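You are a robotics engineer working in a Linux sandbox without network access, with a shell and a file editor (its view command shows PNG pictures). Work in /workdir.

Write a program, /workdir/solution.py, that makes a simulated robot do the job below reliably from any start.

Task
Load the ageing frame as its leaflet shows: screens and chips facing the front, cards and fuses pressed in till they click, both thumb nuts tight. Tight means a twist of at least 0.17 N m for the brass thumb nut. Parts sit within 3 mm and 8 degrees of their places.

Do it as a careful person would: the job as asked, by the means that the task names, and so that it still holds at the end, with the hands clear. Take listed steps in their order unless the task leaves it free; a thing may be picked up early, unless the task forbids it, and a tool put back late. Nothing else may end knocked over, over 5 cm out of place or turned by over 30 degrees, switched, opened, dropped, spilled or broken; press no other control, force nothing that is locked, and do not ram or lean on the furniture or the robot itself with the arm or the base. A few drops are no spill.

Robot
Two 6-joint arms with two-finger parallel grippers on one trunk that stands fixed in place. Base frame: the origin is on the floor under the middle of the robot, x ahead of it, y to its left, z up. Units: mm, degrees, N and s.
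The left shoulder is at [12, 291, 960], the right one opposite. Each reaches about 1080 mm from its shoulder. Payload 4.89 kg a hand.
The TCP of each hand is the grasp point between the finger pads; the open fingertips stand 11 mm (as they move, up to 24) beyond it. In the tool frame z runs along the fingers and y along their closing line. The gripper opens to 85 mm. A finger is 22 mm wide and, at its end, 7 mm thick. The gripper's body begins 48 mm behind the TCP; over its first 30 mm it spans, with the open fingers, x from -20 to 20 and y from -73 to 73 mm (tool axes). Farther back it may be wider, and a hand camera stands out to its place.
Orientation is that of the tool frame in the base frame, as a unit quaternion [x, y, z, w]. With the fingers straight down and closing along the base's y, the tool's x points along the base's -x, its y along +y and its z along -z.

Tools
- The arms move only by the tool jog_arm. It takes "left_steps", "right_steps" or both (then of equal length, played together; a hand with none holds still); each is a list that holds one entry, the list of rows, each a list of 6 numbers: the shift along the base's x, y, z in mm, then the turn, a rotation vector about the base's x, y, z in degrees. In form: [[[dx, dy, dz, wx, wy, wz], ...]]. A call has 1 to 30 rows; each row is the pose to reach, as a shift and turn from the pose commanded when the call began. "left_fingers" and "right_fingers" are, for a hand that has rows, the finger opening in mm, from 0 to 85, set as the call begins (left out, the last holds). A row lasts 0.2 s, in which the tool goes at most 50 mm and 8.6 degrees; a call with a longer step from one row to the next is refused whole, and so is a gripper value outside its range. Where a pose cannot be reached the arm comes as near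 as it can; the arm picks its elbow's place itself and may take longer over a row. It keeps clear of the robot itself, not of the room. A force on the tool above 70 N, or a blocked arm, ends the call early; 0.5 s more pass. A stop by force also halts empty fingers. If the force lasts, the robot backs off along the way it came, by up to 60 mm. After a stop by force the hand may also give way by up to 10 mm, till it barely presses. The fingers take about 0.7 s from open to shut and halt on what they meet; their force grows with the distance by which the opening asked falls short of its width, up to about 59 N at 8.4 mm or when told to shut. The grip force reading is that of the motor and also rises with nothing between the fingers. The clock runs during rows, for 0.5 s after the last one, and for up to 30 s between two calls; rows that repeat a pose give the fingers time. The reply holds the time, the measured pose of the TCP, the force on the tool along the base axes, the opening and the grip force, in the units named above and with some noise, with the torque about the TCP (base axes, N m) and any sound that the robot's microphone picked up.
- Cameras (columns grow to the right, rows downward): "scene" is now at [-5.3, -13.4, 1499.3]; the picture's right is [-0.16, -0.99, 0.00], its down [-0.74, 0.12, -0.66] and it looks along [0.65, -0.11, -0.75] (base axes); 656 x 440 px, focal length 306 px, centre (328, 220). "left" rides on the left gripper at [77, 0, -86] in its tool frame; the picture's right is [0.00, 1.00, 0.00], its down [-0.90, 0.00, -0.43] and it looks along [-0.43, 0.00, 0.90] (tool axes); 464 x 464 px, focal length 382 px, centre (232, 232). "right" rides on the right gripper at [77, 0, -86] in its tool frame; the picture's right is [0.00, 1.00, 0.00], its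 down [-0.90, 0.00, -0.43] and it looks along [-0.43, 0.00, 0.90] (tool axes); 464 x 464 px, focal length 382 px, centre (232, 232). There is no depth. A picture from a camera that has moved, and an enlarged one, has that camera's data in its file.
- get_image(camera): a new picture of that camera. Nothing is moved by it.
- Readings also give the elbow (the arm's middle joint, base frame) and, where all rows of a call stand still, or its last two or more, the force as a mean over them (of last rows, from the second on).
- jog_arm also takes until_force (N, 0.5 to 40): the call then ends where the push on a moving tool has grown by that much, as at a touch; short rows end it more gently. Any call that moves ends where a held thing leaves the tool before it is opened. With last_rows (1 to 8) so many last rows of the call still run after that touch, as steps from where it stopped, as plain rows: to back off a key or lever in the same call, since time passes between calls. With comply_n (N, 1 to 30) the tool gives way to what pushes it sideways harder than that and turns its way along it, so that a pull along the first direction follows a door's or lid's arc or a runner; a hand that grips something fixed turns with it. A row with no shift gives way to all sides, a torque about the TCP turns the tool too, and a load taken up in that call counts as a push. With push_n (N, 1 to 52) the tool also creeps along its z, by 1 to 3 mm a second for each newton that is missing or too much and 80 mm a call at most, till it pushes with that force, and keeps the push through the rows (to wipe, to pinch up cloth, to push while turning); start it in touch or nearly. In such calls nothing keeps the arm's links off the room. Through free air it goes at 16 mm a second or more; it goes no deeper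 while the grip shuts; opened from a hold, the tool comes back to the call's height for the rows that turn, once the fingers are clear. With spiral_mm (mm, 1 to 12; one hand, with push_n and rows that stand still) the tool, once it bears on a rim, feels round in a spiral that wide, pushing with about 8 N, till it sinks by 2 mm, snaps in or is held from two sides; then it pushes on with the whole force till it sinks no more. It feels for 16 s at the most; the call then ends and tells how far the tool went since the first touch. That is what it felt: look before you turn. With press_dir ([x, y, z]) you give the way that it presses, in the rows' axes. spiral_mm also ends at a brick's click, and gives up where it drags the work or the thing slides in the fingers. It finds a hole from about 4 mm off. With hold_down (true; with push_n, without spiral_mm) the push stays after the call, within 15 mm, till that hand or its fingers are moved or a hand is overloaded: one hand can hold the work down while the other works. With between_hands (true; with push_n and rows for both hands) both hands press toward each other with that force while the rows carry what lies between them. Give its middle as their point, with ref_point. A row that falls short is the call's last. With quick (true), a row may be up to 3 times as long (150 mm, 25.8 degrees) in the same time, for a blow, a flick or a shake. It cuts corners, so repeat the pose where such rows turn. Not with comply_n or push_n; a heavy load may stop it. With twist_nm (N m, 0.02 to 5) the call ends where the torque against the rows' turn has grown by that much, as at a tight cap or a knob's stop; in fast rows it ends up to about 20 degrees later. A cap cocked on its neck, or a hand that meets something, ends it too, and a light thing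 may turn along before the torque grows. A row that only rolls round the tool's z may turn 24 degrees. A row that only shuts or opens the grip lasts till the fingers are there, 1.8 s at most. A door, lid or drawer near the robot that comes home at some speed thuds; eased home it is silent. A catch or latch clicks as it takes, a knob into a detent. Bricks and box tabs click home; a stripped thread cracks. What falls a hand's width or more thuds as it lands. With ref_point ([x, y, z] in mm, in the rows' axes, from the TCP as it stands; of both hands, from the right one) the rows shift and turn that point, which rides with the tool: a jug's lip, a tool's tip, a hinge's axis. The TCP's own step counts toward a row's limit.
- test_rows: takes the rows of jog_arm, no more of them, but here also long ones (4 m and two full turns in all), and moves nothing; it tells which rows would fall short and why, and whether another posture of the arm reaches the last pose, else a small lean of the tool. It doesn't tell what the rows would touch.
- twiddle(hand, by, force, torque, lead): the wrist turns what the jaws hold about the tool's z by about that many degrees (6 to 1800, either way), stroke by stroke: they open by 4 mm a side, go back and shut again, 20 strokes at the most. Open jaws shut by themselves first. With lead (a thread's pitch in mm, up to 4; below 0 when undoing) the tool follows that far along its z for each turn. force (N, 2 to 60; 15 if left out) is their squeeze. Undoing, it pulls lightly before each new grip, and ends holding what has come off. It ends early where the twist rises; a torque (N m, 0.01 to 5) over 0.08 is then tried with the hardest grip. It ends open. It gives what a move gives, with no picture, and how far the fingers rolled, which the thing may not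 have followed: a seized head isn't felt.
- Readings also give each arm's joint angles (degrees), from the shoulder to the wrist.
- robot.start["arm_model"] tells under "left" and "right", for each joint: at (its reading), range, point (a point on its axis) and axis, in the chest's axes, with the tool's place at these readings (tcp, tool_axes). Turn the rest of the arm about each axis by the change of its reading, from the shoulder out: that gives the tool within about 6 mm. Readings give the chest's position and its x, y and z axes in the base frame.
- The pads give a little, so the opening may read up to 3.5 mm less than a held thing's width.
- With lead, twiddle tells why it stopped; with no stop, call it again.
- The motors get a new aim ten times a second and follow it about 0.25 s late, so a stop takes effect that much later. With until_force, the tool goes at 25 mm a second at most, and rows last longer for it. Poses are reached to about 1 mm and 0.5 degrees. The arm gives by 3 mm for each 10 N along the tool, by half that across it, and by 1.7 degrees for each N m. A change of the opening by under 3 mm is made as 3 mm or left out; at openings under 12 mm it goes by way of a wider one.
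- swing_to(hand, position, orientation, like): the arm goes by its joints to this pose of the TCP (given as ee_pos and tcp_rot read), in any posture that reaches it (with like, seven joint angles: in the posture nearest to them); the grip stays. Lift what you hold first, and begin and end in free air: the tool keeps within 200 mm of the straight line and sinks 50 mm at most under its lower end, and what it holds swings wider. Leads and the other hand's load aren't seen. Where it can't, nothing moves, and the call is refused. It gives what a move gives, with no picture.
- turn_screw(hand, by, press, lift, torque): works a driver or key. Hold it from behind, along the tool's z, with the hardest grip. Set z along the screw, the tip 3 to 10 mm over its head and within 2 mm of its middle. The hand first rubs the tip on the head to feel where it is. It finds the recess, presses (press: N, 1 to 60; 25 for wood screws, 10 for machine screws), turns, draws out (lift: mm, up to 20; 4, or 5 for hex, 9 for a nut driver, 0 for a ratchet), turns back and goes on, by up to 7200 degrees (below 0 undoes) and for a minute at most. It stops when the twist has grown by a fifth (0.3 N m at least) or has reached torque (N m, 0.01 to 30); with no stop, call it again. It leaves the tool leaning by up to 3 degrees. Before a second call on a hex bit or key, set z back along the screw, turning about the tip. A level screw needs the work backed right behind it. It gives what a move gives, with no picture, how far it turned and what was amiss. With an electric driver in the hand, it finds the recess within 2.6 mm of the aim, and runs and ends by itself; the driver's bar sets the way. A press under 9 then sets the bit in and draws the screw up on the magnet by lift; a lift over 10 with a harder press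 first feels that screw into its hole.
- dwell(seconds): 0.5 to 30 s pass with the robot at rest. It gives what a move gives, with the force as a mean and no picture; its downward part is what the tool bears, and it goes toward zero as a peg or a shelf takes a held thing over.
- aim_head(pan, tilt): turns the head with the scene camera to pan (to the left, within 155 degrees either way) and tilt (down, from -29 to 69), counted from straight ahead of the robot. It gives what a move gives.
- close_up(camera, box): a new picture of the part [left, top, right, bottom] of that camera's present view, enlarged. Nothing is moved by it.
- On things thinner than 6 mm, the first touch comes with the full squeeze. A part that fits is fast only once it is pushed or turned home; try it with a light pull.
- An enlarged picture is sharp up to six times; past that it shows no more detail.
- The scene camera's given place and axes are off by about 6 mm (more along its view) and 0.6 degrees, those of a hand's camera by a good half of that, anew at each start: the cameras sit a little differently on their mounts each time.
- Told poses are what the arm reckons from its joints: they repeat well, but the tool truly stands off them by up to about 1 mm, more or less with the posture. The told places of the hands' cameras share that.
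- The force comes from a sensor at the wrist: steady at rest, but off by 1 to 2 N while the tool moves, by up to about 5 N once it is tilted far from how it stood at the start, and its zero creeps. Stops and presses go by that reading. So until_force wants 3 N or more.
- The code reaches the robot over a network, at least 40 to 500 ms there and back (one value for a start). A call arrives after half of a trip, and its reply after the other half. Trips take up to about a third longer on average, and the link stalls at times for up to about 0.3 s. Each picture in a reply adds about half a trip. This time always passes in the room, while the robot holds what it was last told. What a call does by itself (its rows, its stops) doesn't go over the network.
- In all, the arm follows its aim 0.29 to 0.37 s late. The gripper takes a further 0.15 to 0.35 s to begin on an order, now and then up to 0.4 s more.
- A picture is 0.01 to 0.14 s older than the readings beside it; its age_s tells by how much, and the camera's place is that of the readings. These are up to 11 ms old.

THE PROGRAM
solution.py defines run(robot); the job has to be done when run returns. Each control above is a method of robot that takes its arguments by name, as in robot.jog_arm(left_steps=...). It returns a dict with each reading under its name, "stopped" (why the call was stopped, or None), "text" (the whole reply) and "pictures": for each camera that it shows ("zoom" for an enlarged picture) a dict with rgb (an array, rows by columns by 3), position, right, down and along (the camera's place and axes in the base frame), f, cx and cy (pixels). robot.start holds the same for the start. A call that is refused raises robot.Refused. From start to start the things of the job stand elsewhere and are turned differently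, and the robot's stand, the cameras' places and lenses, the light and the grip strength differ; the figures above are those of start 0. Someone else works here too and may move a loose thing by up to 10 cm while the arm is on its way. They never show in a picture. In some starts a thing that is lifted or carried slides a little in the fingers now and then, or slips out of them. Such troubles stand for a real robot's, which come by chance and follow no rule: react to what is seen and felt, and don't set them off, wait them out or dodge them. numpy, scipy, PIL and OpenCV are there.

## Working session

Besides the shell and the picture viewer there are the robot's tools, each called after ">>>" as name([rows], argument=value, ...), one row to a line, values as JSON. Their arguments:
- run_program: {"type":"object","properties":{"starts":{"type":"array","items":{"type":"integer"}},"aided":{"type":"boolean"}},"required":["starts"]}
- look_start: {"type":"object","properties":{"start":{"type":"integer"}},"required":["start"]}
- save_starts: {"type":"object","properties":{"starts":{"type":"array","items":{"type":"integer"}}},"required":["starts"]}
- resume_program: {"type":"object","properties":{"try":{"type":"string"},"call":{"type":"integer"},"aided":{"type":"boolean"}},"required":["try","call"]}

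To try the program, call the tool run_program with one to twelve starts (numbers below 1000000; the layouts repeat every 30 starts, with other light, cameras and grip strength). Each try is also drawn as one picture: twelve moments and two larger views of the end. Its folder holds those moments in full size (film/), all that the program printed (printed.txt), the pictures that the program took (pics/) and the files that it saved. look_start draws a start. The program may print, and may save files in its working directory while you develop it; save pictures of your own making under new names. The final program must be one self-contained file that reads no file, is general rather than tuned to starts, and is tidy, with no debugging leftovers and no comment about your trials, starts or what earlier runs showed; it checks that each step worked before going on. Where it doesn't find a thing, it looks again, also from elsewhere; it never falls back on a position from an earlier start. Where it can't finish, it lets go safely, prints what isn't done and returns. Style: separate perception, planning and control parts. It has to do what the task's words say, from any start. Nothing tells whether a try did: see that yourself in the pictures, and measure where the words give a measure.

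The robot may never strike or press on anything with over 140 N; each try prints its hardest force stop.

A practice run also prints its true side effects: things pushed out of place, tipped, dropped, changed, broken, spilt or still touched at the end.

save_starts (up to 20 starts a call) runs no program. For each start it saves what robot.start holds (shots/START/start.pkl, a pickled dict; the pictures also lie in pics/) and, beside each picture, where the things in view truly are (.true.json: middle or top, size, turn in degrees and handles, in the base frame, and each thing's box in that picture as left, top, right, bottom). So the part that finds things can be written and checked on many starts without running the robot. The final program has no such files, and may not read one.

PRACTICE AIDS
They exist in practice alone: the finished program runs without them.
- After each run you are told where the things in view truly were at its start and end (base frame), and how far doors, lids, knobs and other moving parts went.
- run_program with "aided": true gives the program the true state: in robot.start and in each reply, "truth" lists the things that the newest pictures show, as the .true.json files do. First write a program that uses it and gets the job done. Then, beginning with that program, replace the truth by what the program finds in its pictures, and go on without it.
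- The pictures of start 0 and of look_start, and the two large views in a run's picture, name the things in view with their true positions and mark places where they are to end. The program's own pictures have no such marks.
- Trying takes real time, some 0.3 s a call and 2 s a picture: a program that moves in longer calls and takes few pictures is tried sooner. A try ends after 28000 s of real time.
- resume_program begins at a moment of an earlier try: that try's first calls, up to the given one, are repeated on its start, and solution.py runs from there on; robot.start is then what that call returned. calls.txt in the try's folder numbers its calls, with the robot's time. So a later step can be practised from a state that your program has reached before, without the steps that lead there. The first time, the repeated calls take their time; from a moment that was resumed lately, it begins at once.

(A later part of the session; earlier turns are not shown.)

View /workdir/tmp/a.png

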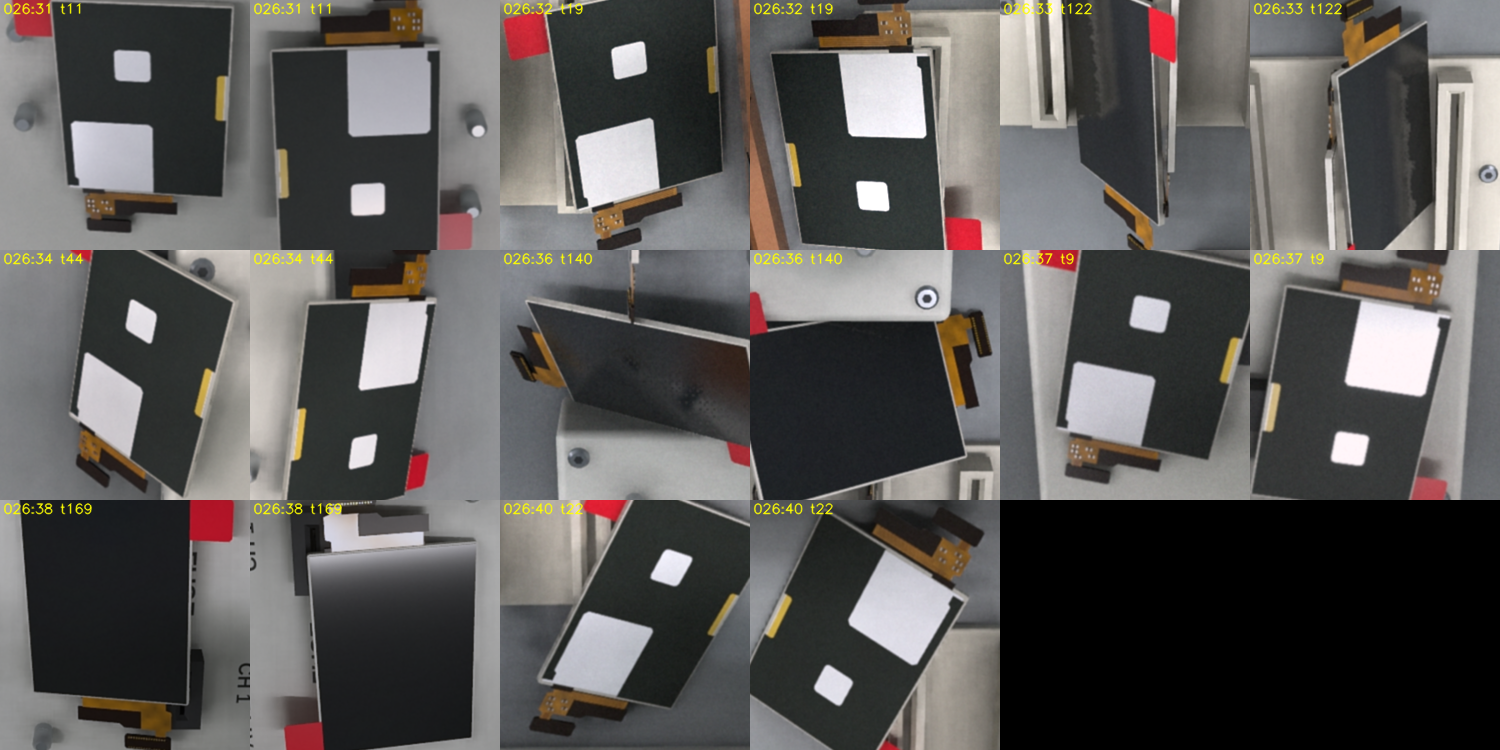

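```bash
cd /workdir && wc -l src/*.py && cat src/10_geometry.py src/20_kit.py
```

```text
   164 src/10_geometry.py
   146 src/20_kit.py
   256 src/30_outline.py
   270 src/40_finding.py
   167 src/45_bench.py
    69 src/50_kinematics.py
   127 src/52_grips.py
    46 src/55_routes.py
   164 src/57_planner.py
   150 src/70_control.py
   204 src/74_station.py
   291 src/76_trip.py
    68 src/80_job.py
  2122 total
"""Loads the ageing frame as its leaflet shows: cards, fuses, clamp bar, thumb nuts, cradles, displays.

Parts of this file: geometry, the kit's dimensions, perception, planning, control, and the job's steps.
Units are mm, degrees and N. A pose is a 4 x 4 matrix.
"""
import itertools
import re

import cv2
import numpy as np
from scipy import ndimage
from scipy.optimize import least_squares
from scipy.spatial.transform import Rotation

# ======================================================================================================
# Geometry
# ======================================================================================================

X, Y, Z = np.eye(3)


def turn(rotvec):
    """Pose that turns by a rotation vector."""
    result = np.eye(4)
    result[:3, :3] = Rotation.from_rotvec(np.radians(rotvec)).as_matrix()
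    return result


def shift(x=0.0, y=0.0, z=0.0):
    result = np.eye(4)
    result[:3, 3] = x, y, z
    return result


def placed(position, yaw=0.0):
    """Upright pose at a position."""
    return shift(*position) @ turn(Z * yaw)


def nudge(six):
    """Pose from a shift and a rotation vector."""
    return shift(*six[:3]) @ turn(six[3:6])


def inverse(pose):
    result = np.eye(4)
    result[:3, :3] = pose[:3, :3].T
    result[:3, 3] = -pose[:3, :3].T @ pose[:3, 3]
    return result


def carry(pose, points):
    return np.asarray(points, float) @ pose[:3, :3].T + pose[:3, 3]


def rotvec_of(pose):
    return np.degrees(Rotation.from_matrix(pose[:3, :3]).as_rotvec())


def step_between(start, end):
    """Shift and rotation vector, in the base's axes, that lead from one pose to another."""
    return np.r_[end[:3, 3] - start[:3, 3], rotvec_of(end @ inverse(start))]


def stepped(pose, step):
    """The pose after a shift and a turn about its own origin, both in the base's axes."""
    result = turn(step[3:6]) @ pose
    result[:3, 3] = pose[:3, 3] + step[:3]
    return result


def yaw_of(pose):
    return float(np.degrees(np.arctan2(pose[1, 0], pose[0, 0])))


def tilt_of(pose):
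    return float(np.degrees(np.arccos(np.clip(pose[2, 2], -1, 1))))


def wrapped(angle, period=360.0):
    return (angle + period / 2) % period - period / 2


def length(vector):
    return float(np.linalg.norm(vector))


def box(xs, ys, zs):
    return np.array(list(itertools.product(xs, ys, zs)), float)


def block(x, y, size_x, size_y, zs):
    return box((x - size_x / 2, x + size_x / 2), (y - size_y / 2, y + size_y / 2), zs)


def cylinder(x, y, radius, zs, corners=24):
    angles = np.arange(corners) * 2 * np.pi / corners
    return np.array([(x + radius * np.cos(a), y + radius * np.sin(a), z) for z in zs for a in angles])


def chamfered(solid, size):
    """A box with its edges cut off, which stands in for rounded ones."""
    inward = size * np.sign(solid.mean(0) - solid)
    return np.concatenate([solid + inward * (1 - axis) for axis in (X, Y, Z)])


def carried(pose, solids):
    return [carry(pose, solid) for solid in solids]


def strut(start, end, radius):
    """Box round a round link between two points."""
    along = (end - start) / length(end - start)
    side = np.cross(along, Z if abs(along[2]) < 0.9 else X)
    side /= length(side)
    axes = np.array([along, side, np.cross(along, side)])
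    return start + box((-radius, length(end - start) + radius), (-radius, radius), (-radius, radius)) @ axes


def box_frames(solids):
    """Middles, axes and half sizes of boxes that are given by their corners."""
    corners = np.array(solids)
    edges = corners[:, [4, 2, 1]] - corners[:, :1]
    sizes = np.linalg.norm(edges, axis=2)
    return corners.mean(1), edges / sizes[..., None], sizes / 2


def clearance(first, second, enough=30.0):
    """Smallest gap between two sets of boxes, by their separating axes; below 0 where they overlap."""
    if not len(first) or not len(second):
        return enough
    first, second = np.array(first), np.array(second)
    apart = np.maximum(first.min(1)[:, None] - second.max(1), second.min(1) - first.max(1)[:, None])
    a, b = np.nonzero(apart.max(2) < enough)
    if not len(a):
        return enough
    (middle_a, axes_a, half_a), (middle_b, axes_b, half_b) = box_frames(first[a]), box_frames(second[b])
    crossed = np.cross(axes_a[:, :, None], axes_b[:, None]).reshape(-1, 9, 3)
    sizes = np.linalg.norm(crossed, axis=2, keepdims=True)
    axes = np.concatenate([axes_a, axes_b, np.where(sizes > 0.05, crossed / np.maximum(sizes, 0.05), Z)], 1)
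    gaps = np.abs(axes @ (middle_a - middle_b)[..., None])
    for box_axes, half in ((axes_a, half_a), (axes_b, half_b)):
        gaps -= np.abs(axes @ box_axes.transpose(0, 2, 1)) @ half[..., None]
    return float(min(gaps.max(1).min(), enough))


def blocked(eye, points, solids, grown=0.0):
    """Which of the points are hidden from an eye by one of the boxes."""
    hidden = np.zeros(len(points), bool)
    if len(solids):
        rays = points - eye
        just_before = 1 - 1.5 / np.linalg.norm(rays, axis=1)
        for middle, axes, half in zip(*box_frames(solids)):
            origin, heading = axes @ (eye - middle), rays @ axes.T + 1e-9
            first, second = (-half - grown - origin) / heading, (half + grown - origin) / heading
            near, far = np.minimum(first, second).max(1), np.maximum(first, second).min(1)
            hidden |= (near < far) & (near > 0) & (near < just_before)
    return hidden


def filling(solid, counts=(6, 3, 3)):
    """Points spread through a solid's bounds, clear of its faces."""
    low, high = solid.min(0), solid.max(0)
    return box(*[low[k] + (high[k] - low[k]) * (np.arange(counts[k]) + 1) / (counts[k] + 1) for k in range(3)])
# ======================================================================================================
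# The kit and the gripper
# ======================================================================================================
# A part's origin is the middle of its underside as it stands in the frame: x to the right, y to the back.
# The frame's origin is the middle of its top face.

BENCH_HEIGHT = 740.0
FRAME_HEIGHT = 28.0
FRAME_HALF = (146.0, 93.0)
CARD_ROW, FUSE_ROW = 63.3, 23.2
PATTERN_COLUMN = -87.75
CHANNEL_COLUMNS = (-31.8, 12.2, 56.2, 100.2)
SOCKET_HEIGHT = 7.0
STUD_COLUMNS = (-133.0, 133.0)
STUD_SHOULDER, STUD_TOP, THREAD_PITCH = 42.0, 61.0, 1.0
CRADLE_PLACES = ((68.0, -21.0), (-68.0, -21.0), (68.0, -69.0), (-68.0, -69.0))
PEG_OFFSET, PEG_HEIGHT = 54.0, 8.0
CRADLE_SLOT_X, CRADLE_SLOT_FLOOR, CRADLE_TOP = -8.0, 6.0, 16.0
RACK_FLOOR = 4.0

SOCKETS = ([block(PATTERN_COLUMN, CARD_ROW, 59.6, 9.0, (0, SOCKET_HEIGHT))]
           + [block(x, CARD_ROW, 41.4, 9.0, (0, SOCKET_HEIGHT)) for x in CHANNEL_COLUMNS]
           + [block(x, FUSE_ROW, 24.0, 11.5, (0, SOCKET_HEIGHT)) for x in CHANNEL_COLUMNS])
STUDS = ([block(x, CARD_ROW, 12, 12, (0, STUD_SHOULDER)) for x in STUD_COLUMNS]
         + [block(x, CARD_ROW, 6, 6, (0, STUD_TOP)) for x in STUD_COLUMNS])
PEGS = [block(x + side * PEG_OFFSET, y, 6, 6, (0, PEG_HEIGHT)) for x, y in CRADLE_PLACES for side in (-1, 1)]
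FRAME_BODY = block(0, 0, 2 * FRAME_HALF[0], 2 * FRAME_HALF[1], (-FRAME_HEIGHT, 0))

FUSE_HOLDERS, FUSE_IN_HOLDER = (-51.0, -17.0, 17.0, 51.0), 4.7
FUSE_RACK_TOP = block(0, 0, 29.4, 139.4, (RACK_FLOOR - 0.5, RACK_FLOOR))
FUSE_RACK_HOLDERS = [block(0, y, 24, 11.5, (0, 11.7)) for y in FUSE_HOLDERS]
FUSE_RACK_SCREWS = [cylinder(0, y, 3.6, (RACK_FLOOR, RACK_FLOOR + 1), 10) for y in (-64, 64)]
FUSE_RACK = ([block(0, 0, 30, 140, (0, RACK_FLOOR))] + FUSE_RACK_HOLDERS
             + [block(0, y, 6, 6, (0, RACK_FLOOR + 1.5)) for y in (-64, 64)])
LEAFLET_WIDTH, LEAFLET_LEAN = 420.0, 28.0
LEAFLET_SHEET = carry(turn(X * -LEAFLET_LEAN), block(0, 1, LEAFLET_WIDTH, 2, (0, 300)))
LEAFLET = [carry(turn(X * -LEAFLET_LEAN), block(0, 17, LEAFLET_WIDTH + 8, 40, (0, 305))),
           block(0, 100, LEAFLET_WIDTH + 8, 200, (0, 3))]


class Kind:
    """A kind of part.

    coloured holds its solids in the cue's colour, of which the first few (badge) show nothing else;
    plain holds its other solids, and front is a dark patch on its front face.
    """

    def __init__(self, name, cue, count, coloured, plain=(), badge=None, front=None, bulk=None, period=360.0):
        self.name, self.cue, self.count, self.period = name, cue, count, period
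        self.coloured, self.plain, self.front = list(coloured), list(plain), front
        self.badge = self.coloured[:badge]
        self.bulk = bulk or self.coloured + self.plain
        self.spots = np.concatenate([filling(solid) for solid in self.badge])
        self.middle = (self.spots.min(0) + self.spots.max(0)) / 2
        self.height = float(np.concatenate(self.bulk)[:, 2].max())

    def model(self, eye):
        """What an eye at this point of the part's frame can make out, by cue."""
        if self.front is not None and eye[1] < -0.2 * length(eye):
            return {self.cue: self.coloured, "dark": [self.front]}
        return {self.cue: self.coloured}


def card_kind(name, cue, count, width):
    """A card has a thick head; its board shows its colour above the contacts and to either side of them."""
    head = block(0, 0, width, 7.8, (33.8, 44))
    board = [block(0, 0, width, 1.8, (7, 34.5))] + [block(side * (width / 2 - 1), 0, 2, 1.8, (0, 8)) for side in (-1, 1)]
    return Kind(name, cue, count, [chamfered(head, 0.7)] + board, badge=1, period=180.0,
                bulk=[head, block(0, 0, width, 1.8, (0, 34))])


PATTERN_CARD = card_kind("blue pattern card", "blue", 1, 52.0)
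DRIVER_CARD = card_kind("green driver card", "green", 4, 34.0)
FUSE_BODY = block(0, 0, 19, 5.2, (6.9, 19.1))
FUSE_BLADES = [block(x, 0, 5.2, 0.8, (0, 6.9)) for x in (-4.6, 4.6)]
FUSE = Kind("fuse", "purple", 4, [chamfered(FUSE_BODY, 0.45)], FUSE_BLADES, bulk=[FUSE_BODY] + FUSE_BLADES,
            period=180.0)
BAR = Kind("clamp bar", "red", 1, [block(0, 0, 286, 16, (0, 8))], period=180.0)
NUT = Kind("thumb nut", "brass", 2, [cylinder(0, 0, 11.9, (4, 14), 14)], bulk=[block(0, 0, 22, 22, (0, 14))],
           period=360.0 / 14)
CRADLE = Kind("cradle", "brown", 4, [block(0, 0, 122, 20, (0, 5)), box((-46, 30), (-10, 10), (4, CRADLE_TOP))],
              [box((33, 47), (-10, -2.5), (5, 52))])
DISPLAY = Kind("display", "red", 4, [box((-32.8, -20.7), (-1.3, -1.1), (48, 60))],
               [block(0, 0, 65.6, 2.3, (0, 48.5)), box((32.8, 50.5), (-1, 1), (14, 43))],
               front=box((-33, 33), (-1.2, -1.1), (0.7, 48)))
KINDS = (PATTERN_CARD, DRIVER_CARD, FUSE, BAR, NUT, CRADLE, DISPLAY)
CARDS = (PATTERN_CARD, DRIVER_CARD)

# The piece of rack that a card or a display stands in, in the part's frame.
HOLDERS = {PATTERN_CARD: [block(0, 0, 64, 36, (-RACK_FLOOR, 0)), block(0, 0, 60, 9, (0, 8))],
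           DRIVER_CARD: [block(0, 0, 64, 36, (-RACK_FLOOR, 0)), block(0, 0, 42, 9, (0, 8))],
           DISPLAY: [block(0, 0, 80, 34, (-RACK_FLOOR, 0)), block(0, 0, 76, 10, (0, 10))]}


class Seat:
    """A part's place in the frame. entry is how far above it the part first meets its socket or pin."""

    def __init__(self, name, kind, place, entry):
        self.name, self.kind, self.place, self.entry = name, kind, shift(*place), entry
        self.clicks = kind is FUSE or kind in CARDS
        self.thing = None

    def poses(self, frame):
        spins = {FUSE: (0, 180), BAR: (0, 180), NUT: range(0, 360, 45)}.get(self.kind, (0,))
        return [frame @ self.place @ turn(Z * spin) for spin in spins]


def leaflet_steps():
    """The seats, in the leaflet's order."""
    channels = list(enumerate(CHANNEL_COLUMNS, 1))
    places = list(enumerate(CRADLE_PLACES, 1))
    return ([Seat("pattern card", PATTERN_CARD, (PATTERN_COLUMN, CARD_ROW, 0), SOCKET_HEIGHT)]
            + [Seat(f"driver card {k}", DRIVER_CARD, (x, CARD_ROW, 0), SOCKET_HEIGHT) for k, x in channels]
            + [Seat(f"fuse {k}", FUSE, (x, FUSE_ROW, 0.4), SOCKET_HEIGHT - 0.4) for k, x in channels]
            + [Seat("clamp bar", BAR, (0, CARD_ROW, 44.5), 16.0)]
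            + [Seat(f"thumb nut {k}", NUT, (x, CARD_ROW, 53.0), 10.0) for k, x in enumerate(STUD_COLUMNS, 1)]
            + [Seat(f"cradle {k}", CRADLE, (x, y, 0), PEG_HEIGHT) for k, (x, y) in places]
            + [Seat(f"display {k}", DISPLAY, (x + CRADLE_SLOT_X, y, CRADLE_SLOT_FLOOR), CRADLE_TOP - CRADLE_SLOT_FLOOR)
               for k, (x, y) in places])


FINGERS_DOWN = turn(Y * 180.0)
CAMERA_ON_TOOL = shift(77.0, 0, -86.0) @ turn(Y * -25.5) @ turn(Z * 90.0)
WIDE_OPEN = 85.0


def tip_reach(opening):
    """How far the fingertips stand beyond the TCP."""
    return float(np.interp(opening, (0, 20, 30, 40, 60, 85), (24, 24, 23.4, 22.5, 19, 11)))


def finger_solids(opening):
    tip, inner = tip_reach(opening), opening / 2
    return [box((-half, half), (side * (inner + near), side * (inner + far)), (tip - back, tip - front))
            for side in (-1, 1)
            for half, near, far, front, back in ((11, 0, 7.5, 0, 38), (7.5, 7, 14, 5, 40), (14, 0, 31, 38, 56))]


def hand_solids(opening):
    """Boxes round the fingers, their links, the gripper's body, its camera and the wrist, in the tool's frame."""
    tip = tip_reach(opening)
    links = min(opening / 2 + 46, 76)
    return finger_solids(opening) + [
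        block(0, 0, 39, 2 * links, (tip - 74, tip - 54)), block(0, 0, 39, 2 * max(links, 66), (-100, tip - 74)),
        block(0, 0, 78, 78, (-200, -82)), block(0, 0, 100, 100, (-300, -200)),
        box((-58, -30), (-20, 20), (-108, -68)), box((36, 102), (-15, 15), (-125, -82))]
```

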